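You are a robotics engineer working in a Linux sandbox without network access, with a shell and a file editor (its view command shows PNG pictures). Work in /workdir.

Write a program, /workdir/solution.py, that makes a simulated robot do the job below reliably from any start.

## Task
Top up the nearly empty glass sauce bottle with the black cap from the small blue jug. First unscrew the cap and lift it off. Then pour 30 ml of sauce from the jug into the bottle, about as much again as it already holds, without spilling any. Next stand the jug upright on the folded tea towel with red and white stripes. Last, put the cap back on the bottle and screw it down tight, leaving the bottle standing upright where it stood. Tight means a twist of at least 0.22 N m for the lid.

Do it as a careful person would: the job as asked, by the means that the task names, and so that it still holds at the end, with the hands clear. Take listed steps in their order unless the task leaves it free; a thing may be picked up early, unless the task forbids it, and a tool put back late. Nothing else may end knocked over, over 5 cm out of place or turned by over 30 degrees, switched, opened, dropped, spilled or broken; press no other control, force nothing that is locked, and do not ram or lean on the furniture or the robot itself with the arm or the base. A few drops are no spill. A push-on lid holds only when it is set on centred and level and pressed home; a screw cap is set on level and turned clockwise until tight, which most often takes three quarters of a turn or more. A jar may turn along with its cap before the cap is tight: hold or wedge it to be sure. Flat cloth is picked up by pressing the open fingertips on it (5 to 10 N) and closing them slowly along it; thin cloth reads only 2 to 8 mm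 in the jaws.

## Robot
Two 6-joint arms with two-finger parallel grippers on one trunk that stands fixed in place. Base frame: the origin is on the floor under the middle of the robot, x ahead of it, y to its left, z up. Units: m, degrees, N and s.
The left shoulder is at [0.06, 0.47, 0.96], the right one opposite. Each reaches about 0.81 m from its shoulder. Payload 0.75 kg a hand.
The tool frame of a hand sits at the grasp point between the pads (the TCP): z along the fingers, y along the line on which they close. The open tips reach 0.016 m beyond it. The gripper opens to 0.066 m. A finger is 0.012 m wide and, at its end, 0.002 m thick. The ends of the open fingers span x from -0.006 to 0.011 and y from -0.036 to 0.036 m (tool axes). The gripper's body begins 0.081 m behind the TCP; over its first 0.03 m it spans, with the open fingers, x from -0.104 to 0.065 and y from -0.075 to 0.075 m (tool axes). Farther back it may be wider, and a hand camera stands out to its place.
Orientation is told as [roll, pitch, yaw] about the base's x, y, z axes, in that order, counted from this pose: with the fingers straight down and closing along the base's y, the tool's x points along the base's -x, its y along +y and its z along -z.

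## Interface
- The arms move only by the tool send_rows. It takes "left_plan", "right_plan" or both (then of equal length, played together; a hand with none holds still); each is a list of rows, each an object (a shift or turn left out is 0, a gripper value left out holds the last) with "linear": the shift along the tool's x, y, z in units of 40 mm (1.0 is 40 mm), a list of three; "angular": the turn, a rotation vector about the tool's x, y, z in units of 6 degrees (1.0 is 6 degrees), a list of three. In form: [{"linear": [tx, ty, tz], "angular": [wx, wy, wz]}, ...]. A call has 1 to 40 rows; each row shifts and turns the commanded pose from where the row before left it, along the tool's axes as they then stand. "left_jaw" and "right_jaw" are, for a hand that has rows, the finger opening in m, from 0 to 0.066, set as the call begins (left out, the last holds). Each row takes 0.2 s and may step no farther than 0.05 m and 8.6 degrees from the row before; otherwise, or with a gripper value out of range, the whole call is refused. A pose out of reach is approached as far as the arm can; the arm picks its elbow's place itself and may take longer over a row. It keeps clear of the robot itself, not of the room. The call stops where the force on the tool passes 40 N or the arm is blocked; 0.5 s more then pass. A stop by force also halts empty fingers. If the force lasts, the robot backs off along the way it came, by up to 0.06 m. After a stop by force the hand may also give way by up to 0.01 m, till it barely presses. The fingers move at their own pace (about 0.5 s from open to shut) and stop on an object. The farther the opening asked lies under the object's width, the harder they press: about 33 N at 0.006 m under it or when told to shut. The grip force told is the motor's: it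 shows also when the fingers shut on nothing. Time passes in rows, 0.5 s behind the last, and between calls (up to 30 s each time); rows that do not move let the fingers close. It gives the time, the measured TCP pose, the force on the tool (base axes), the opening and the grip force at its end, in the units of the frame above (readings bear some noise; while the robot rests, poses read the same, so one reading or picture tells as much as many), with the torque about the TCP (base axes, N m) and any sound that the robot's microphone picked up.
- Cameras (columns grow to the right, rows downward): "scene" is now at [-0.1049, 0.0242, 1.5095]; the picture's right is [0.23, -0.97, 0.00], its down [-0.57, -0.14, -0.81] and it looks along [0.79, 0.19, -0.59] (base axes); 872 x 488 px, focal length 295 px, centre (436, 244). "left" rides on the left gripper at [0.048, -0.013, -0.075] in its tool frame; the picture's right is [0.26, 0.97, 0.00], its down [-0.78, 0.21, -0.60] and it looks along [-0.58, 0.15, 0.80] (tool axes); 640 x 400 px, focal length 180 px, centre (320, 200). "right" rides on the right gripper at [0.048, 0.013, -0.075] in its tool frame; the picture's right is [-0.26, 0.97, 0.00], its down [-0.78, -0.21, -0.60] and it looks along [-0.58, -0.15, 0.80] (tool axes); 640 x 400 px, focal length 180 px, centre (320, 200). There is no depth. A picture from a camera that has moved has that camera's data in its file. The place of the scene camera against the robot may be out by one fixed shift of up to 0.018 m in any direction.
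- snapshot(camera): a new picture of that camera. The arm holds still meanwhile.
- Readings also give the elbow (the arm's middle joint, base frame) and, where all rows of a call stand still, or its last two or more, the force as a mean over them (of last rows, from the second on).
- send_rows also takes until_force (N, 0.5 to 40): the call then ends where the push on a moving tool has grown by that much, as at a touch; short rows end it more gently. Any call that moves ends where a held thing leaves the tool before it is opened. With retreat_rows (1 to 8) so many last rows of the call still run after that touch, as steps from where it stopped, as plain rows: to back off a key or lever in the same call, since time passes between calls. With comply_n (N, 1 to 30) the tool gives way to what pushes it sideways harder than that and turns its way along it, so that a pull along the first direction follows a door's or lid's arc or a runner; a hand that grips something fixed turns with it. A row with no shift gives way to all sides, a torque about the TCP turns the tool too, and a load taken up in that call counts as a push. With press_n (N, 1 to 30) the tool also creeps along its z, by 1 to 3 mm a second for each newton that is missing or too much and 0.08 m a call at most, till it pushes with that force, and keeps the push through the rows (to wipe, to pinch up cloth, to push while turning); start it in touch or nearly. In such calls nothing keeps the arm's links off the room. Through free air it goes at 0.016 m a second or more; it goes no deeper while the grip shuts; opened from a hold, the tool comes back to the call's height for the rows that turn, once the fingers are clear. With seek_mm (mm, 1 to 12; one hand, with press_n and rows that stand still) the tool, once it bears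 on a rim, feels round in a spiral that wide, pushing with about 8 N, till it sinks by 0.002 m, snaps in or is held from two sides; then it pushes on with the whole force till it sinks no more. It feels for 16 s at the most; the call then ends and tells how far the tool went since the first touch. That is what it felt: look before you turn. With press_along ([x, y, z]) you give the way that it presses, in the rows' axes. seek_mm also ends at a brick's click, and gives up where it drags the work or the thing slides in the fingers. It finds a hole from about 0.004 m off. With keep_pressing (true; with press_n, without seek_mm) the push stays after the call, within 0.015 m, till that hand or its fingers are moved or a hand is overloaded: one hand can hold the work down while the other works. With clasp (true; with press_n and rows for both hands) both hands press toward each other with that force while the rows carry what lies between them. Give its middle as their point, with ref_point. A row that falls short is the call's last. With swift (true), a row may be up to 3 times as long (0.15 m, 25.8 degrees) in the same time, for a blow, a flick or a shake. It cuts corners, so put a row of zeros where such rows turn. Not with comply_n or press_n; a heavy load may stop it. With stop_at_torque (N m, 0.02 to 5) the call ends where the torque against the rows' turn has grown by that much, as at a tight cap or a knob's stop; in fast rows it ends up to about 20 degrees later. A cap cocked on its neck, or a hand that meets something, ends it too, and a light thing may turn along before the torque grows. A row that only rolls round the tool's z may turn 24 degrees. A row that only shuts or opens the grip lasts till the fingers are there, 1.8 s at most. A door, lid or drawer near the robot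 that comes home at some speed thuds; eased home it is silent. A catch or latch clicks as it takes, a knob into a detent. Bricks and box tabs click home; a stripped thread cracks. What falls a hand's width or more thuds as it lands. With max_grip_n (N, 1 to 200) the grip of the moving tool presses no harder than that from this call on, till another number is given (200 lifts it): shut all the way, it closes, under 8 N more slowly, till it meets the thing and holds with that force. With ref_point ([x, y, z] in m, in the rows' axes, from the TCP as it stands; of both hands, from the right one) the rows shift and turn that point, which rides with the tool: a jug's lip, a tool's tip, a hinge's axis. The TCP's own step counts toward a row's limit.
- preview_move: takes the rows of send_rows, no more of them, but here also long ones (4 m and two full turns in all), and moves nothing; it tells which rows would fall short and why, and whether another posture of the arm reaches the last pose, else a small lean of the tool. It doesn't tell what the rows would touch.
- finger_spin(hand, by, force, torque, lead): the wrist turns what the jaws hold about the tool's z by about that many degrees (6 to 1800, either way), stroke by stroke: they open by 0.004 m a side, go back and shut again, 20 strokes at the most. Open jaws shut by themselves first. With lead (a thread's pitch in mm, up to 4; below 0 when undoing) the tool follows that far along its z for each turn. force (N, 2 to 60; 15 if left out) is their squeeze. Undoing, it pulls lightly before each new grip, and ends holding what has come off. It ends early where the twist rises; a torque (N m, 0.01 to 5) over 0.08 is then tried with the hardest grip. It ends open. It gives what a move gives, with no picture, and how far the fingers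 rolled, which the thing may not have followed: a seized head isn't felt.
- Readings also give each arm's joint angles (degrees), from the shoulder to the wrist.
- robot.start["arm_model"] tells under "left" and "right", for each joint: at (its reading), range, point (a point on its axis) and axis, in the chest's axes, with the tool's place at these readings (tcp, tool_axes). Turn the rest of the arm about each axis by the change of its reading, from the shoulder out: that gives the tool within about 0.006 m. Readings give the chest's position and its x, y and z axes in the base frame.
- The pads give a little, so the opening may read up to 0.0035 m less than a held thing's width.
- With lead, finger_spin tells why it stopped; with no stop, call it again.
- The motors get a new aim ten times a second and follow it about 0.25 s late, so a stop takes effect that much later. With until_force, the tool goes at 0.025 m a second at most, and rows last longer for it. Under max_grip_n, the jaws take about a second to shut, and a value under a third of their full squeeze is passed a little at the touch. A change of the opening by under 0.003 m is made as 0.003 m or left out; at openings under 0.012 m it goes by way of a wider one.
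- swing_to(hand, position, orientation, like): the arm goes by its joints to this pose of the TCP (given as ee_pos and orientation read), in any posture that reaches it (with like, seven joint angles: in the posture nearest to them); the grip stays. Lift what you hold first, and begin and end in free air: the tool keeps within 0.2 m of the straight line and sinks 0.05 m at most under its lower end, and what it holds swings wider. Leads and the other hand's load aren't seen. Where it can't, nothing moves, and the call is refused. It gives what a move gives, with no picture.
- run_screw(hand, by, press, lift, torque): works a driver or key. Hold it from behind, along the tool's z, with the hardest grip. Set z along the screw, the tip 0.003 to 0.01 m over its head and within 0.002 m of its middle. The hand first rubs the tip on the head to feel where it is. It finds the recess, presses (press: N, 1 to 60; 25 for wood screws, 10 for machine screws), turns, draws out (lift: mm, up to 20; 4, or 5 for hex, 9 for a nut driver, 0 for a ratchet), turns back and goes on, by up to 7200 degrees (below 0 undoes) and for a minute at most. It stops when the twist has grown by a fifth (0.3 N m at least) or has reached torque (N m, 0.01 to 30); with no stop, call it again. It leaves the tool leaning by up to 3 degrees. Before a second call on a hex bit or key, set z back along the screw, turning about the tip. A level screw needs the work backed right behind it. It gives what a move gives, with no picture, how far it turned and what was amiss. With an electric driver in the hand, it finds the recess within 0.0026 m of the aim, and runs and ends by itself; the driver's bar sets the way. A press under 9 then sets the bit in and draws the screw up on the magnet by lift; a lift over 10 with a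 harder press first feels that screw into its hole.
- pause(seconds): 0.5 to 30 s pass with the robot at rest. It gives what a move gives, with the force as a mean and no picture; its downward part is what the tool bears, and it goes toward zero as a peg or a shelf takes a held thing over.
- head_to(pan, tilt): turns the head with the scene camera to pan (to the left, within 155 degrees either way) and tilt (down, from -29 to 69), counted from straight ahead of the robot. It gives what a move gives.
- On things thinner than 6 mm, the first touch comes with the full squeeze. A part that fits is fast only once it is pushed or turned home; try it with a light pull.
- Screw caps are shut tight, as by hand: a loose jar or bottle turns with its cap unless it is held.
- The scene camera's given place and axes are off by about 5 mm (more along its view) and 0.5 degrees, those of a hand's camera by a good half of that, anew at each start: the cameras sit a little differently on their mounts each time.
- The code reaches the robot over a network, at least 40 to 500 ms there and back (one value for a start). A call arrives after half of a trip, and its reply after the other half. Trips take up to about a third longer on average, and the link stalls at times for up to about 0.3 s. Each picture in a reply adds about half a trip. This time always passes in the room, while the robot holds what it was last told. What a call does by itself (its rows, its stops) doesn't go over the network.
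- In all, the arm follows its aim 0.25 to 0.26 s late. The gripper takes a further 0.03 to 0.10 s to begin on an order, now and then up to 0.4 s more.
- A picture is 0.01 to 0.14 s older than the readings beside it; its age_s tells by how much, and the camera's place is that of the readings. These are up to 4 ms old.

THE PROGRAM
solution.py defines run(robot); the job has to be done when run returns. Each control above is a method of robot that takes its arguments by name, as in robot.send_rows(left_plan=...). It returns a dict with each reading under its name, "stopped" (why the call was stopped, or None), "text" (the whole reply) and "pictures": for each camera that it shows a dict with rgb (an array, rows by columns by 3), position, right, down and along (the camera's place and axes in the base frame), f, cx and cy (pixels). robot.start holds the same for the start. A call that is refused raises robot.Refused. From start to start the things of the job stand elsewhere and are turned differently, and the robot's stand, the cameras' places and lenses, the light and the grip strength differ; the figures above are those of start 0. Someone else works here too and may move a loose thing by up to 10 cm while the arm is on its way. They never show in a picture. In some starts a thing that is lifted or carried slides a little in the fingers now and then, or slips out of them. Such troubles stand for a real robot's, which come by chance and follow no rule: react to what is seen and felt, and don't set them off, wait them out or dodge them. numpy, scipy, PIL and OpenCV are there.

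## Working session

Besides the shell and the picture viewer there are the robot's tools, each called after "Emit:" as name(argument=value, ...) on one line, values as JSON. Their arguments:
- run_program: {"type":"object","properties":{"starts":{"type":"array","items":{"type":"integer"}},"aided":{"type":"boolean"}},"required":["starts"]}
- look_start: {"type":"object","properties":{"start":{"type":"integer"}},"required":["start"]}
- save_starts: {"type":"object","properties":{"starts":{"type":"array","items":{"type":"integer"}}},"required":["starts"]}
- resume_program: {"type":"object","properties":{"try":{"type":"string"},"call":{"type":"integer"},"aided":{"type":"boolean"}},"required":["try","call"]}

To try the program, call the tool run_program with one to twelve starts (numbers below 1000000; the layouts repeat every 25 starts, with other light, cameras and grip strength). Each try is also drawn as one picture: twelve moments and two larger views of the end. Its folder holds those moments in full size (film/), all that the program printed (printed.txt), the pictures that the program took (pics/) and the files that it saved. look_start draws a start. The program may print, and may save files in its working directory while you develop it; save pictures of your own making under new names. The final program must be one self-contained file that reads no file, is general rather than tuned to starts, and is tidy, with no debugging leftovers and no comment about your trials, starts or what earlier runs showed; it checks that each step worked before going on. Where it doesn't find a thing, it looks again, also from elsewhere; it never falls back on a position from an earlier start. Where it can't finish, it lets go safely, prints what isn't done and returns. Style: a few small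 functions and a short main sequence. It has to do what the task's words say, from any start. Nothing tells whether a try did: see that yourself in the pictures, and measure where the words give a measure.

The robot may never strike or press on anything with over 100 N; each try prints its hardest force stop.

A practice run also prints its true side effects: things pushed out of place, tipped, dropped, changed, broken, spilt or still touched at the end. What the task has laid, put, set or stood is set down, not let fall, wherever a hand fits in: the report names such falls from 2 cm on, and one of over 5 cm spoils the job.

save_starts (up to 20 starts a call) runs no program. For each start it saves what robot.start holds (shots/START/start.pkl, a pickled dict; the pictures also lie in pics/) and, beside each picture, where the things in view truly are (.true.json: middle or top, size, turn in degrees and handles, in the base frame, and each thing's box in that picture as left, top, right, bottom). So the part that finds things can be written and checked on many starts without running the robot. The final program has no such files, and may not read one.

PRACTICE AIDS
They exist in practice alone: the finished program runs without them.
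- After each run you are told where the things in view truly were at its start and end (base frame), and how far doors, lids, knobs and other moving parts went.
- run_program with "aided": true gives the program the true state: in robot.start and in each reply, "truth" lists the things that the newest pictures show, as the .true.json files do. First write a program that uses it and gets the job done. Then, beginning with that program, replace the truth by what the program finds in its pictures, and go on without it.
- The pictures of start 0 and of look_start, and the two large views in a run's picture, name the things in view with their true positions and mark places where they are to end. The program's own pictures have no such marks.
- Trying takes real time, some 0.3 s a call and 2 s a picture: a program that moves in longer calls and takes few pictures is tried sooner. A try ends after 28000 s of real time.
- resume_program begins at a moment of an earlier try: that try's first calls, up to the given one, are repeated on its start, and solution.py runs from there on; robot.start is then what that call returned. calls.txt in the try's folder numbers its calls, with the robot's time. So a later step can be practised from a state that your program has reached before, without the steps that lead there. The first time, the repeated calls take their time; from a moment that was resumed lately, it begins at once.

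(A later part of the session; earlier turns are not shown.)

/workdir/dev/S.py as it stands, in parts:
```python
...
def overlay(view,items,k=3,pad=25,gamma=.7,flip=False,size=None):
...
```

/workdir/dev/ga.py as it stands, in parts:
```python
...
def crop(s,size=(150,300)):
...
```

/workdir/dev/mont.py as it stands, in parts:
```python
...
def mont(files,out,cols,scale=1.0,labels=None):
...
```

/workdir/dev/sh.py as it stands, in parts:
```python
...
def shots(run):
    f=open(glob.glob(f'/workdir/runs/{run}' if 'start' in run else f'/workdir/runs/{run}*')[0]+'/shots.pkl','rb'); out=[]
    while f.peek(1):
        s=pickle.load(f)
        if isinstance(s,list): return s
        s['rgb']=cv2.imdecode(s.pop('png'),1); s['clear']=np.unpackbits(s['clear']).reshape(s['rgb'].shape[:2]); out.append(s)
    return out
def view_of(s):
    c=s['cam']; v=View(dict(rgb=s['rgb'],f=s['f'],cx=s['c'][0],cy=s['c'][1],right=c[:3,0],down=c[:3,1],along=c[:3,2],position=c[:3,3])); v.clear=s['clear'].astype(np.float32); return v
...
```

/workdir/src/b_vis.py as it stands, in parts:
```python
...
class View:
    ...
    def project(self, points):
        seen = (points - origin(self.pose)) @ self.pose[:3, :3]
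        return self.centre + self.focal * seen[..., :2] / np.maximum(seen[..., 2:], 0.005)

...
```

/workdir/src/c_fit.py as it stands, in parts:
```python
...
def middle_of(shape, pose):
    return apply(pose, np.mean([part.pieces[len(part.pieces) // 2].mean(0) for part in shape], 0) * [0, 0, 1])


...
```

```bash
export OMP_NUM_THREADS=1 OPENBLAS_NUM_THREADS=1; cd /workdir; nproc; cat dev/mock.py; grep -h "^plan" runs/034_start{0,21,34,15,13}/log.txt | cut -c1-100
```

```text
1
import sys,os,json,pickle,time
from PIL import Image
for _f in ('a_geom','b_vis','c_fit','d_scene','e_hand','f_plan','g_job'): exec(compile(open(f'/workdir/src/{_f}.py').read(),f'/workdir/src/{_f}.py','exec'))
from scipy.spatial import cKDTree
from scipy.spatial.transform import Rotation
np.set_printoptions(suppress=True,linewidth=200,precision=3)
SOFT=eval(os.environ.get('SOFT','None'))
if SOFT is None: PLAY=PLAY*0; SAG=SAG*0
if os.environ.get('NOBRACE'): HEAVE=HEAVE*0; DROOP=DROOP*0
V='-v' in sys.argv
def load(f):
    d=json.load(open(f[:-4]+'.json')); d['rgb']=np.array(Image.open(f).convert('RGB')); return d
def dense(lo,hi,n=12): 
    g=[np.linspace(a,b,max(2,int(abs(b-a)/n)+2)) for a,b in zip(lo,hi)]; return np.array(list(product(*g)))/1000
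BODY=np.vstack([dense((-26,-75,-111),(27,75,-81)),dense((40,-25,-92),(62,25,-72)),dense((-110,-21,-140),(-70,21,-95)),dense((-70,-21,-125),(40,21,-85)),dense((-35,-35,-240),(35,35,-111))])
def fingers(w): return np.vstack([apply(shift(y=s*w/2),dense((-a,s*b,z0),(a,s*c,z1),8)) for s in(1,-1) for a,b,c,z0,z1 in((6,0,3,0,16),(12,2,12,-20,0),(22,5,26,-72,-25))])
PTS={'bottle':np.vstack([circle(z,np.interp(z,[0,84,110,134,168],[24,24,19.5,12,12]),AROUND[::2]) for z in np.arange(0,169,4)]),
 'jug':np.vstack([(1-t)*p[:48]+t*p[48:] for p in JUG_BODY for t in (0,.25,.5,.75,1)]+JUG_HANDLE+[circle(0,15)]),'cap':np.vstack([circle(z,14.6,AROUND[::2]) for z in (156,163,171)])}
class Mock:
    class Refused(Exception): pass
    def __init__(m,s):
        m.s=s; t=json.load(open(f'/workdir/shots/{s}/pics/000_scene.true.json'))['things']; g=lambda n:[x for x in t if x['name']==n][0]
        b,j,w=g('hot sauce bottle'),g('cream jug'),g('folded tea towel'); m.start=pickle.load(open(f'/workdir/shots/{s}/start.pkl','rb'))
        m.T={'bottle':shift(*b['centre'][:2],.915)@turn(z=b['yaw']-90),'jug':shift(*j['centre'][:2],.915)@turn(z=j['yaw']+180)@shift(.018)}; m.T['cap']=m.T['bottle'].copy(); m.T0=dict(m.T)
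        m.towel=shift(*w['centre'][:2],.915)@turn(z=w['yaw']); S=[]
        for x in t:
            if x['name'] in('date stamp','empty seltzer can','empty carton','folded tea towel','dirty plate'): S.append((x['name'][-5:],apply(shift(*x['centre'])@turn(z=x['yaw']),dense(-500*np.array(x['size']),500*np.array(x['size']),8))))
            if x['name']=='can crusher ram':
                S.append(('crusher',dense((-50,-50,0),(50,50,300))+[*x['centre'][:2],.915]))
                S+=[('carton',dense((-48,-48,0),(48,48,235))+[x['centre'][0]+.072,x['centre'][1]-.4-.115*k,.915]) for k in range(3)]
        m.static=[(n,cKDTree(p)) for n,p in S]
        m.pic=load(f'/workdir/shots/{s}/pics/000_scene.png'); B,J=pickle.load(open(f'/workdir/shots/{s}/found.pkl','rb')); m.off=(B-m.T['bottle'])[:3,3]; v=View(m.pic)
        mask=cv2.dilate(sum(v.silhouette([x for part in sh for x in part[0]],shift(*m.off)@T) for sh,T in((BOTTLE,m.T['bottle']),(JUG,m.T['jug']))),disc(3)); m.bare=cv2.inpaint(m.pic['rgb'],(mask>0).astype(np.uint8),3,cv2.INPAINT_TELEA)
        m.cmd={n:shift(.3004,.47*k,1.158)@turn(y=180) for n,k in(('left',1),('right',-1))}; m.at=dict(m.cmd); m.w={'left':.066,'right':.066}; m.hold={'left':None,'right':None}
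        m.on=True; m.thread=280; m.level=24; m.near={}; m.force={}; m.clock=0; m.calls=0; m.step=''; m.lee={}; m.start.update(m.read())
    def read(m):
        d={'stopped':None}
        for n in m.cmd:
            y,p,r=Rotation.from_matrix((m.at[n]@turn(y=180))[:3,:3]).as_euler('ZYX',True); d.update({n+'_ee_pos':m.at[n][:3,3],n+'_orientation':[r,p,y],n+'_grip_width':m.w[n],n+'_moment':0})
        return d
    def head_to(m,**k): pass
    def floor(m,T): q=apply(inv(m.towel),T[:3,3]); return .932 if abs(q[0])<.083 and abs(q[1])<.108 else .915
    def pause(m,seconds): m.clock+=seconds
    def snapshot(m,camera):
        m.clock+=1
        if camera!='scene': return {'pictures':{camera:m.start['pictures'][camera]}}
        p=dict(m.pic,rgb=m.bare.copy()); v=View(p); held=[h[0] for h in m.hold.values() if h]
        if 'jug' not in held: p['rgb'][v.silhouette(JUG_BODY+JUG_HANDLE,shift(*m.off)@m.T['jug'])>0]=(40,80,180)
        if 'bottle' not in held: p['rgb'][v.silhouette(BOTTLE[3].pieces+BOTTLE[4].pieces,shift(*m.off)@m.T['bottle'])>0]=(150,30,20)
        return {'pictures':{'scene':p}}
    def note(m,key,d,who):
        key=(m.step,key)
        if not who.split('/')[-1].startswith('grip') and d<m.near.get(key,(9,))[0]: m.near[key]=(d,who)
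    def send_rows(m,**k):
        n='left' if 'left_plan' in k else 'right'; o='right' if n=='left' else 'left'; side=1 if n=='left' else -1; jaw=k.get(n+'_jaw'); m.calls+=1; stopped=None; m.clock+=.8
        f=sys._getframe(1); names=[]
        while f.f_code.co_name not in('attempt','run'): names.append(f.f_code.co_name); f=f.f_back
        who='/'.join(x for x in names[-2::-1] if x not in('send','follow','wrapped'))+str(m.calls)
        if jaw: m.w[n]=jaw; m.hold[n]=None
        elif jaw==0:
            tcp=m.at[n][:3,3]; name=min(m.T,key=lambda x:norm(apply(m.T[x],PTS[x])-tcp,axis=1).min()); p=apply(inv(m.T[name]),tcp); name=name if name=='jug' else 'cap' if p[2]>.165 else 'bottle'; m.hold[n]=(name,inv(m.at[n])@m.T[name])
            m.w[n]={'cap':.0286,'bottle':.046 if p[2]<.1 else .024,'jug':.009 if p[0]<-.045 else .06}[name]
        for row in k[n+'_plan']:
            q0=inverse(side,m.at[n]); m.clock+=.2; a=np.array(row.get('angular',[0,0,0]))*6; m.cmd[n]=m.cmd[n]@shift(*np.array(row.get('linear',[0,0,0]))*.04)@turn(*a); m.at[n]=m.cmd[n]; h=m.hold[n]
            if SOFT is not None:
                aim=inverse(side,shift(*np.array(SOFT)*[1,side,1]/1000)@m.cmd[n]); W={'jug':4.4,'bottle':2,'cap':0}[h[0]] if h else 0; play=PLAY*(1+W/4.4*np.array([0,.15,.15,0,0,0]))
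                lever=norm(origin(m.at[n]-at(root(side)))[:2]); lev=np.array([0,lever/3,(lever-UPPER_ARM*np.sin(np.radians(q0[1]+CRANK)))/8,0,.3,0])
                for frac in (1,.8,.6,.4,.2,0):
                    mid=aim+SAG+W*frac*lev; q1=np.clip(mid+wrap(q0-mid),mid-play,mid+play); m.at[n]=forward(side,q1)
                    if not W or (m.at[n]@h[1])[2,3]>m.floor(m.at[n]@h[1]): break
                z=(mid-q1)/(play+1e-9); d=.303*np.sin(np.radians(q1[2]-CRANK)/2); F=abs(z[2]*3.2-z[1]*1.35)/d*(.7+.3*W/4.4); key=(m.step,n[0]+(h[0] if h else ''))
                if F>m.force.get(key,(0,))[0]: m.force[key]=(F,who+f'r{k[n+"_plan"].index(row)}e{q1[2]:.0f}')
            if h and h[0]=='cap':
                c=inv(m.T['bottle'])@m.at[n]@h[1]; r=np.hypot(*apply(c,[0,0,.1558])[:2])
                if 'roll' in names and r<.004:
                    m.thread=np.clip(m.thread+a[2],-10,999); m.on=m.thread>0
                    if m.thread>280 and a[2]>0: stopped='torque'
                low=apply(c,[0,0,.1558])[2]; floor=.1665 if lean(c)>5 else .1585
                if m.on: m.at[n]=shift(*m.T['bottle'][:3,2]*(.1558-low))@m.at[n]
                elif r<.02 and low<floor: m.at[n]=shift(*m.T['bottle'][:3,2]*(floor-low))@m.at[n]
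            elif h:
                T=m.at[n]@h[1]; q=apply(inv(m.towel),T[:3,3]); floor=.932 if abs(q[0])<.083 and abs(q[1])<.108 else .915
                if T[2,3]<floor: m.at[n]=shift(z=floor-T[2,3])@m.at[n]
            if h: m.T[h[0]]=m.at[n]@h[1]
            if m.on and not(m.hold['left'] and m.hold['left'][0]=='cap'): m.T['cap']=m.T['bottle']
            q=inverse(side,m.at[n]); e=np.r_[q-LOWEST,HIGHEST-q]; key=(m.step,n[0]+str(e.argmin()%6+1))
            if e.min()<m.lee.get(key,(1e9,))[0]: m.lee[key]=(e.min(),who)
            if q[2]<m.lee.get((m.step,n[0]+'elbow'),(1e9,))[0]+40: m.lee[(m.step,n[0]+'elbow')]=(q[2]-40,who)
            dq=q-q0; need=62 if h and h[0]=='jug' else 47 if h and h[0]=='bottle' else 41
            if SOFT is None and dq[1]*dq[2]<0 and min(abs(dq[1:3]))>.05 and q[2]-need<m.lee.get((m.step,n[0]+'both'),(1e9,))[0]: m.lee[(m.step,n[0]+'both')]=(q[2]-need,who)
            m.level=max(m.level,24+(lean(m.T['jug'])-52)*4/1.51)
            def cloud(n):
                s=1 if n=='left' else -1; a,b=inverse(s,m.at[n])[:2]; el=(at(root(s))@turn(z=-s*a)@turn(y=b+CRANK)@shift(z=UPPER_ARM))[:3,3]; wr=apply(m.at[n],[0,0,-WRIST])
                return np.vstack([apply(m.at[n],BODY)]+[el+t*(wr-el)+np.vstack([np.eye(3),-np.eye(3)])*.04 for t in np.linspace(0,1,9)]),apply(m.at[n],fingers(m.w[n]))
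            body,fing=cloud(n); mine=[(n[0].upper(),body),(n[0]+'fing',fing)]+([(h[0],apply(m.T[h[0]],PTS[h[0]]))] if h else [])
            others=m.static+[(o[0].upper(),cKDTree(np.vstack(cloud(o))))]+[(x,cKDTree(apply(m.T[x],PTS[x]))) for x in m.T if not(h and h[0]==x) and not(x=='cap' and m.on)]
            for a_,P in mine:
                if a_ not in m.T or not{'lower','land','lift_off','hoist'}&set(names): m.note(a_+'-counter',P[P[:,0]>.27,2].min(initial=9)-.915,who)
                for b_,tree in others:
                    if {a_,b_}=={'cap','bottle'} or (b_ in 'LR' and a_ in m.T and m.hold[o] and 'jug' not in (a_,m.hold[o][0])) or (a_,b_)==('jug','towel') and 'lower' in names: continue
                    if a_[1:]=='fing' and b_ in m.T and ({'take','let_go','roll','withdraw','seat_cap'}&set(names) or h and h[0]=='cap' and m.on): continue
                    m.note(a_+'-'+b_,tree.query(P,distance_upper_bound=.05)[0].min(),who)
            if stopped: m.cmd[n]=m.at[n]; break
        return dict(m.read(),stopped=stopped)
def which(shape): return M.T['jug' if shape[0].colour=='blue' else 'bottle']
def framed(view): return inv(upright(M.T['bottle'])) if view.pose[2,3]<.6 else np.eye(4)
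def visible(view,shape,T):
    o=[(len(P),sample(view.clear,view.project(P)[None]).sum()) for _,P,_ in outlines(view,shape,T,3) if len(P)]; return sum(b for a,b in o)/max(1,sum(a for a,b in o))
def locate(view,shape,*a):
    T=framed(view)@which(shape); key=(M.step,shape[0].colour=='blue',sys._getframe(2).f_code.co_name); v=visible(view,shape,T); M.vis[key]=min(M.vis.get(key,1),v)
    if key[2] in('track','align'): M.vis[key+('lip',)]=min(M.vis.get(key+('lip',),1),sample(view.clear,view.project(apply(T,LIP))[None,None])[0,0])
    return T,.5
def search(view,shape,near=None): return shift(*M.off)@which(shape),.5
def fit(views,shape,*a):
    if shape is LID: return M.hold['left'][1]@shift(z=.1558)@turn(z=bearing((inv(M.hold['left'][1])@a[0])[:3,0])),.5
    if len(views)>1: M.vis[(M.step,True,'second')]=min(M.vis.get((M.step,True,'second'),1),visible(views[1],shape,framed(views[1])@which(shape)))
    return framed(views[0])@which(shape),.5
_gauge=gauge
def gauge(*a): _gauge(*a); return M.level
def register(v,f): return 1.
def find_eye(view,tool,opening): return tool@{1:put(turn(-31.14,-23.99,72.45),np.array([.0482,-.0128,-.0747])),-1:put(turn(-25.67,-33.38,100.81),np.array([.0482,.0128,-.0747]))}[int(np.sign(tool[1,3]))]
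_choose,_attempt,_print=choose,attempt,print
def choose(what,table,*choices):
    r=_choose(what,table,*choices); t=f"{what.split()[0][:5]}{what.split()[-1][:3]}={table.max():.2f}"+(str([int(x) for x in r]).replace(' ','') if what=='pour' else '')
    if t not in PL and (table.max()<.6 or what=='pour'): PL.append(t)
    if V: _print('plan',what,[x[:2,3] if isinstance(x,np.ndarray) else x for x in r],table.max())
    return r
_ph=plan_height
def plan_height(s,g,a,b):
    h=_ph(s,g,a,b); PL.append(f'jug{b[:2,3].round(2)}h{h}'); return h
def attempt(step,job): M.step=step.__name__; return _attempt(step,job)
def print(*a):
    if V or a[0][:3] in('Try','Not') and a[0] not in PL0: _print(*a); PL0.append(a[0])
if os.environ.get('EXTRA'): exec(os.environ['EXTRA'])
for s in eval(sys.argv[1]):
    M=Mock(s); M.vis={}; PL=[]; PL0=[]; t0=time.time(); run(M)
    d=inv(M.T0['bottle'])@M.T['bottle']
    _print(f'== {s} calls {M.calls} clock {M.clock:.0f} {time.time()-t0:.0f}s off {norm(d[:3,3])*1000:.0f} yaw {spin(d)[2]:.0f}',*PL)
    if SOFT is not None: _print('  F',*[f'{k[0][:4]}:{k[1]}={v[0]:.0f}({v[1]})' for k,v in M.force.items() if v[0]>33 and (len(k[1])>1 or v[0]>40)])
    _print('   ',*[f'{k[0]}:{k[1]}={v[0]*1000:.0f}({v[1]})' for k,v in M.near.items() if v[0]<.018 and k[1] not in('jug-bottle','lfing-R') or v[0]<.004],*[f'{k[0]}:{k[1]}={v[0]:.0f}deg({v[1]})' for k,v in M.lee.items() if v[0]<-1],
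      *[f'vis{k[0][:4]}{"J" if k[1] else "B"}{"".join(k[2:])}={v:.2f}' for k,v in M.vis.items() if v<(.04 if k[0]=='pour' else .2)],flush=True)
plan take the bottle [-20, 38] 0.48
plan move the jug [528] 0.22
plan take the jug's handle [1] 0.62
plan take the jug's handle [1] 0.61
plan stand the bottle [0] 0.3
plan pour [105, 105, 1, 38] 0.37
plan take the jug's handle [1] 0.58
plan take the bottle [10, 38] 0.37
plan move the jug [1116] 0.28
plan take the jug's handle [1] 0.37
plan take the jug's handle [1] 0.37
plan stand the bottle [30] 0.37
plan pour [120, 105, 0, 5] 0.39
plan take the jug's handle [1] 0.36
plan put a thing down [array([0.38, 0.28]), 15] 0.43
plan take the bottle [0, 30] 1.22
plan move the jug [711] 0.25
plan take the jug's handle [-1] 0.44
plan take the jug's handle [-1] 0.44
plan stand the bottle [6] 0.33
plan pour [90, 60, 0, 25] 0.36
plan take the jug's handle [-1] 0.43
plan put a thing down [array([0.4 , 0.12]), -120] 0.65
plan take the bottle [10, 30] 1.11
plan move the jug [160] 0.27
plan take the jug's handle [1] 0.62
plan take the jug's handle [1] 0.62
plan stand the bottle [2] 0.3
plan pour [90, 105, 0, 38] 0.33
plan take the jug's handle [1] 0.29
plan put a thing down [array([0.42, 0.14]), -75] 0.36
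plan take the bottle [0, 30] 0.87
plan move the jug [32] 0.27
plan move the jug [80] 0.26
plan take the jug's handle [1] 1.03
plan take the jug's handle [1] 1.02
plan stand the bottle [0] 0.33
plan pour [105, 105, 1, 38] 0.39
plan take the jug's handle [1] 1.09
plan pour [105, 105, 1, 38] 0.39
plan stand the jug on the towel [array([ 0.56, -0.06]), 0] 0.45
plan take the open bottle [0] 0.53
```

```bash
export OMP_NUM_THREADS=1 OPENBLAS_NUM_THREADS=1; cd /workdir; grep -n "scene q\|^Try\|^==\|^plan" runs/034_start16/log.txt | tail -32 | cut -c1-130; echo; grep -n "scene q\|^Try\|^==\|^plan" runs/034_start20/log.txt | tail -52 | head -36| cut -c1-130; cat dev/sh.py
```

```text
46:[113] #26 stand_bottle/find_pour/seek scene q0.27 [327. -98.] -73 
47:[113] #27 stand_bottle/find_pour/seek scene q0.26 [313. -95.] -75 [-14.   3.  -0.]
48:[115] #28 stand_bottle/find_pour/seek scene q0.26 [327. -98.] -75 
49:[115] #29 stand_bottle/find_pour/seek scene q0.25 [313. -94.] -76 [-14.   4.  -0.]
50:[118] #30 stand_bottle/find_pour/seek scene q0.25 [721. 255.] 141 
51:[118] #31 stand_bottle/find_pour/seek scene q0.24 [688. 217.] 84 [-33. -38.  -0.]
52:Trying to stand the open bottle near the jug: the open bottle is not to be seen on the counter.
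53:==  stand_bottle at call 118
54:[119] #32 stand_bottle/fetch_by_body/seek scene q0.27 [327. -98.] -75 
55:[119] #33 stand_bottle/fetch_by_body/seek scene q0.25 [313. -94.] -76 [-14.   4.  -0.]
56:[121] #34 stand_bottle/fetch_by_body/seek scene q0.26 [327. -99.] -66 
57:[121] #35 stand_bottle/fetch_by_body/seek scene q0.26 [313. -93.] -63 [-14.   6.  -0.]
58:[123] #36 stand_bottle/fetch_by_body/seek scene q0.27 [327. -98.] -73 
59:[123] #37 stand_bottle/fetch_by_body/seek scene q0.26 [313. -95.] -75 [-14.   3.  -0.]
60:[125] #38 stand_bottle/fetch_by_body/seek scene q0.26 [327. -98.] -74 
61:[125] #39 stand_bottle/fetch_by_body/seek scene q0.25 [313. -94.] -76 [-14.   4.  -0.]
62:[128] #40 stand_bottle/fetch_by_body/seek scene q0.24 [719. 252.] 142 
63:[128] #41 stand_bottle/fetch_by_body/seek scene q0.24 [695. 224.] 138 [-24. -27.  -0.]
64:Trying to stand the open bottle near the jug: the bottle is not to be seen on the counter.
65:==  stand_bottle at call 128
66:[129] #42 stand_bottle/fetch_by_body/seek scene q0.26 [327. -98.] -74 
67:[129] #43 stand_bottle/fetch_by_body/seek scene q0.25 [313. -94.] -76 [-14.   4.  -0.]
68:[131] #44 stand_bottle/fetch_by_body/seek scene q0.26 [327. -99.] -67 
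69:[131] #45 stand_bottle/fetch_by_body/seek scene q0.27 [313. -93.] -67 [-14.   5.  -0.]
70:[133] #46 stand_bottle/fetch_by_body/seek scene q0.27 [326. -98.] -73 
71:[133] #47 stand_bottle/fetch_by_body/seek scene q0.26 [312. -96.] -74 [-14.   3.  -0.]
72:[135] #48 stand_bottle/fetch_by_body/seek scene q0.26 [327. -98.] -75 
73:[135] #49 stand_bottle/fetch_by_body/seek scene q0.25 [313. -94.] -76 [-14.   4.  -0.]
74:[138] #50 stand_bottle/fetch_by_body/seek scene q0.25 [722. 257.] 138 
75:[138] #51 stand_bottle/fetch_by_body/seek scene q0.25 [696. 227.] 142 [-26. -30.   0.]
76:Trying to stand the open bottle near the jug: the bottle is not to be seen on the counter.
77:plan put a thing down [array([0.34, 0.06]), 75] 0.57

25:plan take the jug's handle [1] 1.06
26:==  unscrew at call 68
34:==  stand_bottle at call 93
36:[95] #20 stand_bottle/seek scene q0.51 [402. 101.] -31 
37:plan take the jug's handle [1] 1.07
38:plan stand the bottle [0] 0.37
41:[113] #21 stand_bottle/find_pour/seek scene q0.26 [376. -28.] -28 
42:[115] #22 stand_bottle/find_pour/seek scene q0.29 [376. -28.] -27 
43:plan pour [105, 105, 1, 38] 0.42
44:==  pour at call 115
45:[116] #23 pour/fetch_jug/seek scene q0.51 [404. 100.] -31 
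46:plan take the jug's handle [1] 1.05
52:[131] #28 pour/find_pour/seek scene q0.29 [376. -28.] -28 
53:plan pour [105, 105, 1, 38] 0.42
80:==  rest_jug at call 184
83:[186] #57 rest_jug/seek scene q0.26 [377. -28.] -30 
84:[188] #58 rest_jug/seek scene q0.25 [380. -29.] -27 
85:[190] #59 rest_jug/seek scene q0.24 [380. -29.] -28 
86:[192] #60 rest_jug/seek scene q0.25 [380. -29.] -29 
87:Trying to stand the jug on the towel: the open bottle is not to be seen on the counter.
88:==  rest_jug at call 192
91:[194] #63 rest_jug/seek scene q0.25 [380. -30.] -56 
92:[196] #64 rest_jug/seek scene q0.24 [380. -29.] -52 
93:[198] #65 rest_jug/seek scene q0.25 [380. -29.] -29 
94:[200] #66 rest_jug/seek scene q0.26 [380. -29.] -30 
95:Trying to stand the jug on the towel: the open bottle is not to be seen on the counter.
96:==  rest_jug at call 200
99:[202] #69 rest_jug/seek scene q0.27 [380. -29.] -32 
100:plan stand the jug on the towel [array([ 0.5 , -0.12]), 15] 0.72
103:[221] #70 rest_jug scene q0.49 [ 501. -137.] -26 [  1. -17.   0.]
104:==  screw_on at call 221
105:[222] #71 screw_on/fetch_by_body/seek scene q0.27 [380. -29.] -33 
106:[224] #72 screw_on/fetch_by_body/seek scene q0.24 [380. -29.] -53 
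107:[226] #73 screw_on/fetch_by_body/seek scene q0.26 [380. -29.] -29 
108:[228] #74 screw_on/fetch_by_body/seek scene q0.27 [381. -28.] -34 
109:plan take the open bottle [10] 0.87
from S import *
import sys
def shots(run):
    f=open(glob.glob(f'/workdir/runs/{run}' if 'start' in run else f'/workdir/runs/{run}*')[0]+'/shots.pkl','rb'); out=[]
    while f.peek(1):
        s=pickle.load(f)
        if isinstance(s,list): return s
        s['rgb']=cv2.imdecode(s.pop('png'),1); s['clear']=np.unpackbits(s['clear']).reshape(s['rgb'].shape[:2]); out.append(s)
    return out
def view_of(s):
    c=s['cam']; v=View(dict(rgb=s['rgb'],f=s['f'],cx=s['c'][0],cy=s['c'][1],right=c[:3,0],down=c[:3,1],along=c[:3,2],position=c[:3,3])); v.clear=s['clear'].astype(np.float32); return v
if __name__=='__main__':
    S_=shots(sys.argv[1]); idx=eval(sys.argv[2]) if len(sys.argv)>2 else range(len(S_)); cols=int(sys.argv[3]) if len(sys.argv)>3 else 5; pad=int(sys.argv[4]) if len(sys.argv)>4 else 15
    mont([overlay(view_of(S_[i]),[(S_[i]['shape'],S_[i]['T'])],flip=True,size=(1500//cols,1500//cols*3//4),pad=pad) for i in idx],'/tmp/a.png',cols,labels=[f"{i} {S_[i]['tag']} {S_[i]['q']:.2f}" for i in idx])
```

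```bash
cd /workdir; cat src/b_vis.py src/c_fit.py src/d_scene.py
```

```text
# ---------------------------------------------------------------- shapes, in millimetres

AROUND = np.arange(-180, 180, 7.5)


def circle(z, radius, angles=AROUND):
    angles = np.radians(angles)
    return np.stack([radius * np.cos(angles), radius * np.sin(angles), z + 0 * angles], 1) / 1000


def loft(sections):
    """Convex pieces that join each section to the next."""
    return [np.vstack(pair) for pair in zip(sections, sections[1:])]


def box(x, y, z):
    return np.array(list(product(x, y, z))) / 1000


def handle_line(shares):
    """Points and directions along the jug's handle, from its upper root to its lower."""
    t = np.asarray(shares)[:, None]
    a, b, c, d = np.array([[-26, 0, 81.4], [-74.8, 0, 105.6], [-93.2, 0, 43.6], [-34, 0, 25]]) / 1000
    along = (1 - t) ** 2 * (b - a) + 2 * t * (1 - t) * (c - b) + t * t * (d - c)
    return ((1 - t) ** 3 * a + 3 * t * (1 - t) ** 2 * b + 3 * t * t * (1 - t) * c + t ** 3 * d,
            along / norm(along, axis=1)[:, None])


def jug_shape():
    """The jug stands on the origin with its spout toward x."""
    spout = np.exp(-(AROUND / 18.4) ** 2)
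    body = [circle(z + bulge * spout / 10, radius + bulge * spout) for z, radius, bulge in (
        (0, 26.4, 0), (16, 32.5, 0), (36.6, 37.3, 0), (59.4, 33.4, 0), (77.3, 28.8, 0),
        (91.5, 29.8, 6.7), (100, 30.4, 8.2))]
    oval = circle(0, 1, AROUND[::4])
    handle = [point + 3.8 * oval[:, :1] * np.cross(along, [0, 1, 0]) + 6.8 * oval * [0, 1, 0]
              for point, along in zip(*handle_line(np.linspace(0, 1, 15)))]
    return loft(body), loft(handle)


def finger_shape(opening):
    """Convex pieces of both fingers in the tool frame."""
    pieces = loft([box((-2, 8), (-0.6, 1.5), [16]), box((-6, 11), (1, 8), [0]),
                   box((-17.5, 17.5), (4.5, 22), [-32])])
    pieces.append(box((-26, 27), (5, 28), (-33, -72)))
    return [(piece + [0, opening / 2, 0]) * [1, side, 1] for piece in pieces for side in (1, -1)]


JUG_BODY, JUG_HANDLE = jug_shape()
FINGER_EDGES = np.array([
    [8, 32.4, 15.5, -1, 32.6, 13], [-1.5, 32.7, 11.1, -24.2, 38.9, -51.5],
    [8.2, 34.1, 16.7, 18, 54.1, -30.6], [2.6, 34.5, -2.4, -15.7, 39.5, -53.5],
    [2.3, 34.3, -0.8, 9.7, 38, -38.4], [-15, 39.5, -56.3, 6.6, 39.8, -56.3],
    [-18.1, 40.3, -56.9, -17.6, 40.1, -63.4], [19.2, 41, -55.4, 19.2, 40.9, -65.5],
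    [10.2, 34, 7, 17.6, 38.4, -32.5], [24.3, 46.3, -43.1, 25.5, 56, -43.8]]) / 1000


# ---------------------------------------------------------------- pictures

def ramp(value, low, high):
    return np.clip((value - low) / (high - low), 0, 1)


def sample(image, pixels):
    pixels = (pixels - 0.5).astype(np.float32)
    return cv2.remap(image, pixels[..., 0], pixels[..., 1], cv2.INTER_LINEAR)


class View:
    """A picture and the camera that took it."""

    def __init__(self, picture):
        self.rgb = np.asarray(picture['rgb'], np.float32)
        self.focal, self.centre = picture['f'], np.array([picture['cx'], picture['cy']])
        self.pose = np.eye(4)
        self.pose[:3] = np.array([picture[key] for key in ('right', 'down', 'along', 'position')]).T
        self.clear = np.pad(np.ones(np.subtract(self.rgb.shape[:2], 6), np.float32), 3)

    def project(self, points):
        seen = (points - origin(self.pose)) @ self.pose[:3, :3]
        return self.centre + self.focal * seen[..., :2] / np.maximum(seen[..., 2:], 0.005)

    def ray(self, pixel):
        way = self.pose[:3, :3] @ np.r_[(pixel - self.centre) / self.focal, 1]
        return way / norm(way)

    def silhouette(self, pieces, pose, zoom=1):
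        mask = np.zeros(np.multiply(self.rgb.shape[:2], zoom), np.uint8)
        for piece in pieces:
            corners = (self.project(apply(pose, piece)) * zoom - 0.5) * 16
            cv2.fillConvexPoly(mask, cv2.convexHull(corners.round().astype(np.int32)), 1, shift=4)
        return mask

    def hide(self, pieces, pose):
        """Leave out what lies behind these pieces."""
        self.clear *= 1 - cv2.dilate(self.silhouette(pieces, pose), np.ones((5, 5)))

    @cached_property
    def tone(self):
        return np.sqrt(self.rgb + 4)

    @cached_property
    def soft(self):
        return cv2.GaussianBlur(self.tone, (0, 0), 0.8)

    @cached_property
    def colours(self):
        red, green, blue = cv2.split(cv2.GaussianBlur(self.rgb, (0, 0), 0.7))
        warmth = (red - blue) / (red + blue + 12)
        plain = ramp(np.abs(warmth - 0.1), 0.32, 0.2) * ramp(np.abs(red - green) / (red + green + 20), 0.18, 0.1)
        standout = np.log((green + 8) / np.exp(cv2.GaussianBlur(np.log(green + 8), (0, 0), 3)))
        return {'blue': ramp((blue - (red + green) / 2) / (blue + 20), 0.1, 0.25),
                'amber': ramp(warmth, 0.25, 0.5),
                'black': plain * ramp(green, 130, 60),
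                'dark': ramp(standout, 0.1, -0.2),
                'pale': ramp(standout, -0.1, 0.2) * (0.5 + plain / 2)}

    @cached_property
    def slopes(self):
        """For eight directions, how clearly an edge lies across each."""
        smooth = cv2.GaussianBlur(self.tone, (0, 0), 1.0)
        dx, dy = cv2.Sobel(smooth, -1, 1, 0) / 8, cv2.Sobel(smooth, -1, 0, 1) / 8
        xx, xy, yy = (cv2.GaussianBlur(part.sum(2), (0, 0), 1.2) for part in (dx * dx, dx * dy, dy * dy))
        return [((xx - yy) * np.cos(a) + 2 * xy * np.sin(a)) / (xx + yy + 0.08) * self.clear
                for a in np.arange(8, dtype=np.float32) * np.float32(np.pi / 4)]


# ---------------------------------------------------------------- fitting shapes to pictures

Part = namedtuple('Part', 'pieces colour weight hides', defaults=[False])


def bottle_shape(level=24, up=(0, 0, 1), capped=True):
    """The bottle's parts, the foremost first; it stands on the origin with its label toward x."""
    band = lambda angles, *rims: loft(np.stack([circle(z, radius, angles) for z, radius in rims], 1))
    ring = band(np.arange(-180, 181, 20), (150.5, 14.5), (150.5, 12), (152.1, 14.5), (152.1, 12))
    arc, surface = np.linspace(-76.5, 76.5, 9), circle(level, 22)
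    surface[:, 2] -= surface[:, :2] @ up[:2] / up[2]
    glass = ((0.9, 24), (84, 24), (109.7, 19.5), (133.8, 11.9), (168, 12))
    return [Part([circle(171, 14.4)], None, 0.7, True)] * capped + [
        Part(ring + CAP * capped, 'black', 1, True),
        Part(band(arc, (37.5, 24.1), (90.6, 24.1)), 'pale', 0.8, True),
        Part(band(arc, (31.8, 24.1), (37.5, 24.1)) + band(arc, (90.6, 23.7), (103.4, 21.4)), 'dark', 0.7, True),
        Part(loft([circle(4.1, 22), surface]), 'amber', 0.8),
        Part(loft([circle(*rim) for rim in glass]), None, 0.3)]


CAP = loft([circle(155.8, 14.6), circle(171, 14.5)])
JUG = [Part(JUG_BODY + JUG_HANDLE, 'blue', 1), Part([JUG_BODY[-1][len(AROUND):]], None, 0.4), Part(JUG_HANDLE[2:-2], None, 0.3)]
BOTTLE = bottle_shape()
LID = [Part([circle(15.2, 14.4)], None, 0.7, True), Part(loft([circle(0, 14.6), circle(15.2, 14.5)]), 'black', 1)]


def middle_of(shape, pose):
    return apply(pose, np.mean([part.pieces[len(part.pieces) // 2].mean(0) for part in shape], 0) * [0, 0, 1])


def outlines(view, shape, pose, gap):
    """For each part, the points that lie on its visible outline and the outward directions there."""
    cover = view.silhouette([], pose, 2)
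    for part in shape:
        points, normals = [], []
        for piece in part.pieces:
            pixels = view.project(apply(pose, piece))
            hull = cv2.convexHull(pixels.astype(np.float32), returnPoints=False)[:, 0]
            following = np.r_[hull[1:], hull[0]]
            sides = pixels[following] - pixels[hull]
            lengths = norm(sides, axis=1) + 1e-9
            ends = np.cumsum(lengths)
            at = np.arange(min(gap, ends[-1]) / 2, min(ends[-1], 2000), gap)
            k = np.searchsorted(ends, at)
            back = ((ends[k] - at) / lengths[k])[:, None]
            points.append(piece[hull[k]] * back + piece[following[k]] * (1 - back))
            normals.append(sides[k, ::-1] * [1, -1] / lengths[k, None])
        points, normals = apply(pose, np.vstack(points)), np.vstack(normals)
        pixels, own = 2 * view.project(points)[None], view.silhouette(part.pieces, pose, 2)
        keep = (sample(own, pixels + 1.6 * normals) + sample(cover, pixels - 2 * normals))[0] == 0
        if part.hides:
            cover |= own
        yield part, points[keep], normals[keep]


def octant(normals):
    return np.round(bearing(normals) / 22.5).astype(int) % 8


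def sweep(view, shape, guesses, width):
    """Slide each guess over the picture; give them at their best places, the best first."""
    names, half = list(view.colours), width // 2
    layers = view.slopes + [view.colours[name] * view.clear for name in names]
    layers = np.array([cv2.resize(layer, None, fx=0.5, fy=0.5, interpolation=cv2.INTER_AREA) for layer in layers])
    layers = np.pad(layers, [(0, 0), (half, half), (half, half)])
    windows = np.lib.stride_tricks.sliding_window_view(layers, (2 * half + 1,) * 2, (1, 2))
    found = []
    for pose in guesses:
        score = np.zeros(windows.shape[-2:])
        for part, points, normals in outlines(view, shape, pose, 3):
            pixels = view.project(points)
            terms = [(octant(normals), 0, 1.0)]
            if part.colour:
                terms += [(8 + names.index(part.colour), -2, 0.6), (8 + names.index(part.colour), 2.5, -0.3)]
            for layer, out, weight in terms:
                x, y = np.clip((pixels + out * normals) // 2, 0, np.subtract(windows.shape[2:0:-1], 1)).astype(int).T
                score += weight * part.weight * windows[layer, y, x].sum(0) / (len(points) + 10)
        slide = 2 * (np.array(np.unravel_index(score.argmax(), score.shape))[::-1] - half)
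        middle, eye = middle_of(shape, pose), origin(view.pose)
        place = eye + view.ray(view.project(middle) + slide) * norm(middle - eye)
        found.append((score.max(), at(place - middle) @ pose))
    return [pose for _, pose in sorted(found, key=lambda entry: -entry[0])]


def nearest_edges(view, pixels, normals, width, colour=None):
    """How far along each normal an edge lies, and how clear it is."""
    steps = np.arange(-width - 2, width + 2.1, 0.5)
    line = pixels[:, None] + steps[:, None] * normals[:, None]
    tone = sum(sample(view.tone, line + side * normals[:, None, ::-1] * [1, -1]) for side in (-1, 0, 1)) / 3
    slope = norm(tone[:, 5:-3] + tone[:, 6:-2] - tone[:, 3:-5] - tone[:, 2:-6], axis=2)
    peak = (slope >= np.roll(slope, 1, 1)) & (slope >= np.roll(slope, -1, 1))
    clarity = slope / (slope + 2) * peak * sample(view.clear, line[:, 4:-4])
    if colour:
        inside = sample(view.colours[colour], line)
        clarity *= 0.1 + 0.4 * inside[:, :-8] + 0.5 * np.clip(inside[:, :-8] - inside[:, 8:], 0, 1)
    best = 1 + (clarity * np.exp(-0.5 * (steps[4:-4] / width) ** 2))[:, 1:-1].argmax(1)
    rows = np.arange(len(best))
    before, top, after = (slope[rows, best + k] for k in (-1, 0, 1))
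    fine = np.clip((before - after) / np.minimum(2 * (before - 2 * top + after), -1e-6), -0.5, 0.5)
    return steps[4 + best] + fine / 2, clarity[rows, best]


def settle(rates, gaps, weights, drift, spread, width):
    """The step of a pose that best closes the gaps to the edges."""
    step, hold = np.zeros(6), 10 / np.square(spread)
    for _ in range(6):
        trust = weights / (1 + (4 * (gaps - rates @ step) / width) ** 2) / width ** 2 * 2
        step = np.linalg.solve(rates.T @ (trust[:, None] * rates) + np.diag(hold),
                               rates.T @ (trust * gaps) - hold * drift)
    return step


def edge_rates(view, points, normals, pivot):
    """How fast points cross their edges for each way of nudging them."""
    pixels = view.project(points)
    ways = [1e-4 * axis for axis in np.eye(3)] + [np.cross(axis, points - pivot) * np.radians(1e-4) for axis in np.eye(3)]
    return np.stack([((view.project(points + way) - pixels) * normals).sum(1) * 1e4 for way in ways], 1)


def fit(views, shape, pose, prior, spread, widths=(4, 3, 2, 2)):
    """Pull a shape onto the pictures' edges; also gives how much of its outlines was met, 0.15 by chance."""
    for width in widths:
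        pivot = middle_of(shape, pose)
        seen = [(edge_rates(view, points, normals, pivot), *nearest_edges(view, view.project(points), normals, width, part.colour),
                 part.weight, sample(view.clear, view.project(points)[None]).sum())
                for view in views for part, points, normals in outlines(view, shape, pose, 1.5) if len(points)]
        if not seen:
            return pose, 0.0
        rates, gaps, clarities, weights, _ = zip(*seen)
        drift = np.r_[pivot - middle_of(shape, prior), spin(pose @ inv(prior))]
        step = settle(np.vstack(rates), np.hstack(gaps), np.hstack([*map(np.multiply, clarities, weights)]), drift, spread, width)
        pose = nudge(pose, step[:3], step[3:], pivot)
    met = [(clarity @ np.exp(-(gap - rate @ step) ** 2) + 2.4) / (shown + 20) for rate, gap, clarity, _, shown in seen]
    return pose, np.exp(np.average(np.log(np.add(met, 0.03)), weights=weights))


def best(fits):
    return max(fits, key=lambda found: found[1])


def locate(view, shape, prior, loose, tilt, twist):
    """Find a shape that lies within about so many metres and degrees of the prior."""
    spread, rng, found = [loose] * 3 + [tilt, tilt, max(tilt, twist)], np.random.default_rng(0), [(prior, 0)]
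    for scale in (1, 0.4, 0.25)[:2 + (loose > 0.015)]:
        guesses, count = [], int(12 + scale * min(4000 * loose + 10 * tilt + twist, 280))
        for (a, b, c, d), (pose, _) in zip(rng.uniform(-scale, scale, (count, 4)), cycle(found[:3])):
            middle = middle_of(shape, pose)
            sight = middle - origin(view.pose)
            guesses.append(nudge(pose @ turn(z=twist * a), sight / norm(sight) * loose * b, vector(c, d, 0) * tilt, middle))
        guesses = sweep(view, shape, guesses, int(np.clip(1.3 * scale * loose * view.focal / norm(sight), 6, 90)))
        found += [fit([view], shape, guess, prior, spread) for guess in guesses[:3 + count // 25]]
        found.sort(key=lambda entry: -entry[1])
    return found[0]


def find_eye(view, tool, opening):
    """Where a hand's camera truly sits, from where its own fingers appear."""
    counts = np.maximum(5, norm(FINGER_EDGES[:, 3:] - FINGER_EDGES[:, :3], axis=1) / 0.0025).astype(int)
    ends = np.repeat(FINGER_EDGES + np.tile([0, (opening - 0.066) / 2, 0], 2), counts, 0)
    shares = np.hstack([(np.arange(count) + 0.5) / count for count in counts])[:, None]
    points, ahead = (np.vstack([line, line * [1, -1, 1]]) for line in (
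        ends[:, :3] + (shares + extra) * (ends[:, 3:] - ends[:, :3]) for extra in (0, 0.01)))
    along = view.project(apply(tool, ahead)) - view.project(apply(tool, points))
    normals = along[:, ::-1] * [1, -1] / norm(along, axis=1)[:, None]
    offsets = np.array(list(product(np.arange(-0.01, 0.0101, 0.001), repeat=3)))
    layers = octant(normals)
    score = sum(sample(view.slopes[k], view.project(apply(tool, points[layers == k]) + offsets[:, None])).sum(1) for k in set(layers))
    moved, eye = at(offsets[score.argmax()]), origin(view.pose)
    for width in (5, 3, 2, 2):
        seen = apply(moved @ tool, points)
        gaps, clarity = nearest_edges(view, view.project(seen), normals, width)
        drift = np.r_[apply(moved, eye) - eye, spin(moved)]
        step = settle(edge_rates(view, seen, normals, eye), gaps, clarity, drift, [0.02] * 3 + [1.0] * 3, width)
        moved = nudge(moved, step[:3], step[3:], eye)
    return inv(moved) @ view.pose


def register(view, first):
    """Give a picture the camera and the tone of an earlier one, told from the bottle's foot; gives how they still differ."""
    points = np.vstack([circle(z, np.interp(z, [84, 134], [27, 15]), AROUND[::2]) for z in range(56, 156, 2)])
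    pixels = first.project(points)
    old, slide = sample(first.soft, pixels[None]), (view.project(points) - pixels).mean(0)
    for step in (1, 0.25):
        slides = slide + step * np.array(list(product(range(-4, 5), repeat=2)))
        new = sample(view.soft, pixels + slides[:, None])
        gains = np.median((old + 1) / (new + 1), 1, keepdims=True)
        misses = norm((new + 1) * gains - old - 1, axis=2)
        k = misses.mean(1).argmin()
        slide = slides[k]
    view.pose, view.centre, view.soft = first.pose, first.centre + slide, (view.soft + 1) * gains[k] - 1
    return np.median(misses[k])


def gauge(view, first, label, start, noise):
    """Up to which level the bottle's far wall, seen past the label, has changed since the sauce stood at the start."""
    levels, facing, sights = np.arange(start - 2.5, 70, 0.25), bearing(origin(first.pose)), np.linspace(-60, 60, 41)
    arc = facing + 180 + sights[np.abs(wrap(facing - label - sights)) > 82]
    if len(arc) < 8:
        raise Trouble('the label hides the sauce')
    wall = np.array([circle(level + 2.5, 21.5, arc) for level in levels])
    new = sample(view.soft, view.project(wall))
    old = np.array([sample(first.soft, first.project(wall) + slide) for slide in product((-0.5, 0, 0.5), repeat=2)])
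    change = norm(new - np.clip(new, old.min(0), old.max(0)), axis=2)
    rough = levels[np.cumsum(ramp(change / noise, 1.5, 3).mean(1) - 0.4).argmax()]
    fall = gaussian_filter1d(norm(new - old[4], axis=2).mean(1), 2, order=1, mode='nearest')
    return max(levels[np.argmin(fall * (np.abs(levels - rough + 1) < 2.6))], start)
# ---------------------------------------------------------------- the counter

COUNTER, TOWEL, CELL = 0.915, 0.017, 0.005
GRID = np.stack(np.mgrid[0.2:0.9:CELL, -0.6:0.7:CELL, COUNTER:1], -1)[:, :, 0]


def search(view, shape, near=None, step=0.09):
    """Where a shape stands on the counter, anywhere or near a place, and how well it fits there."""
    def finest(poses):
        return best(fit([view], shape, pose, pose, [0.06, 0.06, 3e-4, 0.15, 0.15, 90], (4, 3, 3, 2, 2)) for pose in poses)

    places = product(np.arange(0.3, 0.8, step), np.arange(-0.4, 0.5, step), [COUNTER]) if near is None else [near]
    guesses = [at(place) @ turn(z=yaw) for place, yaw in product(places, range(0, 360, 45 if near is None else 15))]
    picks = []
    for pose in sweep(view, shape, guesses, int(step * view.focal)):
        sight = middle_of(shape, pose) - origin(view.pose)
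        pose = at(sight * (guesses[0] - pose)[2, 3] / sight[2]) @ pose
        if sum(norm(origin(pose - other)) < 0.04 for other in picks) < 2:
            picks.append(pose)
    return finest(finest(picks[:24])[0] @ turn(z=np.arange(0, 360, 15)))


def disc(radius):
    return cv2.getStructuringElement(cv2.MORPH_ELLIPSE, (2 * int(radius) + 1,) * 2)


def patches(mask):
    """For each pixel of a mask, the area of the patch that it belongs to."""
    _, labels, stats, _ = cv2.connectedComponentsWithStats(mask.astype(np.uint8), connectivity=4)
    return stats[labels, cv2.CC_STAT_AREA] * mask


def largest_patch(mask):
    areas = patches(mask)
    return areas >= max(areas.max(), 1)


def hull(mask):
    filled = np.zeros(mask.shape, np.uint8)
    if mask.any():
        cv2.fillConvexPoly(filled, cv2.convexHull(np.argwhere(mask.T).astype(np.int32)), 1)
    return filled > 0


def find_towel(view):
    """The cells that the striped towel covers."""
    red, green, blue = cv2.split(sample(view.rgb, view.project(GRID + [0, 0, 0.008])))
    stripes = ((red > 2 * green) & (green - blue < 0.2 * (red - green)) & (red > 50)).astype(np.uint8)
    cloth = cv2.morphologyEx(cv2.morphologyEx(stripes, cv2.MORPH_CLOSE, disc(3)), cv2.MORPH_OPEN, disc(4))
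    return cv2.dilate(hull(largest_patch(cloth)).astype(np.uint8), disc(1)) > 0


def bare_pixels(view):
    """Where the picture is smooth and colourless, as the counter is."""
    smooth = cv2.medianBlur(view.rgb, 5)
    rough = cv2.morphologyEx(np.sqrt(smooth + 4), cv2.MORPH_GRADIENT, disc(1)).max(2) > 1.5
    red, green, blue = cv2.split(smooth)
    coloured = (red > 1.25 * green + 8) | (blue > 1.35 * red + 12) | (np.ptp(smooth, axis=2) > 0.33 * smooth.max(2) + 12)
    busy = cv2.morphologyEx((rough | coloured).astype(np.uint8), cv2.MORPH_CLOSE, disc(2))
    return (patches(busy == 0) > (0.11 * view.focal) ** 2).astype(np.uint8)


class Survey:
    """The room on and over the counter: a thing can only stand as tall as hides no bare counter."""

    def __init__(self, view, gone=(), posts=()):
        """Things given as (shape, pose) count as gone; posts are known things as (place, radius, height)."""
        self.towel, bare = find_towel(view), bare_pixels(view)
        if self.towel.any():
            bare |= cv2.dilate(view.silhouette([GRID[self.towel]], shift(z=0.008)), disc(5))
        for shape, pose in gone:
            bare |= cv2.dilate(view.silhouette([piece for part in shape for piece in part.pieces], pose), disc(5))
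        hidden = np.logical_and.accumulate([sample(bare, view.project(GRID + [0, 0, z])) == 0 for z in np.arange(0, 0.25, 0.01)])
        floor = largest_patch(~hidden[0])
        hidden &= np.logical_or.accumulate(np.logical_or.accumulate(distance_transform_edt(hull(floor)) > 5, 0), 1)
        hidden[:2] |= self.towel
        for place, radius, height in posts:
            covered = norm((GRID - place)[..., :2], axis=2) < radius
            hidden[:round(height / 0.01) + 1] |= covered
            floor &= ~covered
        self.air = distance_transform_edt(~hidden, (0.01, CELL, CELL))
        self.ground, self.cloth = (distance_transform_edt(area, CELL) for area in (floor & ~self.towel, self.towel))

    def gap(self, points):
        """How near each cloud of points comes to anything that stands on the counter."""
        levels = np.maximum((points[..., 2] - COUNTER) / 0.01, 0)
        layers = np.minimum(levels.astype(int), len(self.air) - 1)
        return np.hypot(self.air[(layers, *cells(points))], 0.01 * (levels - layers)).min(-1)


def cells(points):
    return tuple(split(np.clip((points - GRID[0, 0])[..., :2] / CELL + 0.5, 0, np.subtract(GRID.shape[:2], 1)).astype(int)))
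```

```bash
export OMP_NUM_THREADS=1 OPENBLAS_NUM_THREADS=1; cd /workdir/dev; cat > s1.py <<'E'
from sh import *
ims=[];labs=[]
for run,idx in (('034_start16',[26,27]),('034_start20',[21,57,58]),('034_start1',[21])):
    S_=shots(run)
    for i in idx:
        s=S_[i]; v=view_of(s); ims+= [overlay(v,[(s['shape'],s['T'])],size=(370,330),pad=22)]; labs.append(f"{run[-2:]} {i} {s['q']:.2f}")
    c=v.project(middle_of(s['shape'],s['T'])).astype(int)
    if run[-1]!='1': ims.append(Image.fromarray(s['rgb']).crop((c[0]-55,c[1]-50,c[0]+55,c[1]+50)).resize((363,330),Image.BICUBIC)); labs.append('raw')
mont(ims,'/tmp/a.png',4,labels=labs)
E
python3 s1.py; cd ..; for s in 0 21 34 15 39 1 2 4 11 13; do echo $s $(grep "scene q" runs/034_start$s/log.txt | sed -E 's/.*#[0-9]+ ([a-z_]*)\/?[a-z_]*.* scene q([0-9.]*).*/\1:\2/' | sed 's/_[a-z]*:/:/' | tr '\n' ' '); done | cut -c1-330
```

```text
0 lift:0.31 move:0.54 move:0.53 stand:0.53 stand:0.30 pour:0.53
21 lift:0.32 move:0.60 move:0.61 stand:0.58 stand:0.39 pour:0.58
34 lift:0.34 move:0.56 move:0.51 stand:0.50 stand:0.34 pour:0.51
15 lift:0.39 move:0.57 move:0.52 stand:0.52 stand:0.39 pour:0.53
39 lift:0.34 move:0.55 move:0.55 stand:0.56 stand:0.29 pour:0.57 pour:0.30 rest:0.29 rest:0.45 screw:0.31 screw:0.31 screw:0.32
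1 lift:0.43 move:0.55 move:0.57 stand:0.56 stand:0.31 stand:0.28 pour:0.57 pour:0.31 pour:0.28 rest:0.25 rest:0.25 rest:0.28 rest:0.48 screw:0.27 return:0.43
2 lift:0.35 move:0.55 move:0.51 stand:0.51 stand:0.29 pour:0.52 pour:0.29 pour:0.30 rest:0.31 rest:0.49 screw:0.30 return:0.30
4 lift:0.37 move:0.51 move:0.50 move:0.51 stand:0.50 stand:0.29 pour:0.51 pour:0.28 rest:0.29 rest:0.51 screw:0.28 return:0.30
11 lift:0.37 move:0.55 move:0.55 stand:0.55 stand:0.33 pour:0.54 pour:0.33 rest:0.27 rest:0.27 rest:0.28 rest:0.59 screw:0.28 return:0.36
13 lift:0.37 move:0.56 move:0.57 move:0.50 stand:0.52 stand:0.21 stand:0.29 pour:0.53 pour:0.29 rest:0.29 rest:0.53 screw:0.32 return:0.32Traceback (most recent call last):
  File "/workdir/dev/s1.py", line 7, in <module>
    c=v.project(middle_of(s['shape'],s['T'])).astype(int)
                ~~~~~~~~~^^^^^^^^^^^^^^^^^^^
  File "/workdir/src/c_fit.py", line 28, in middle_of
    return apply(pose, np.mean([part.pieces[len(part.pieces) // 2].mean(0) for part in shape], 0) * [0, 0, 1])
                                ^^^^^^^^^^^
AttributeError: 'tuple' object has no attribute 'pieces'
```

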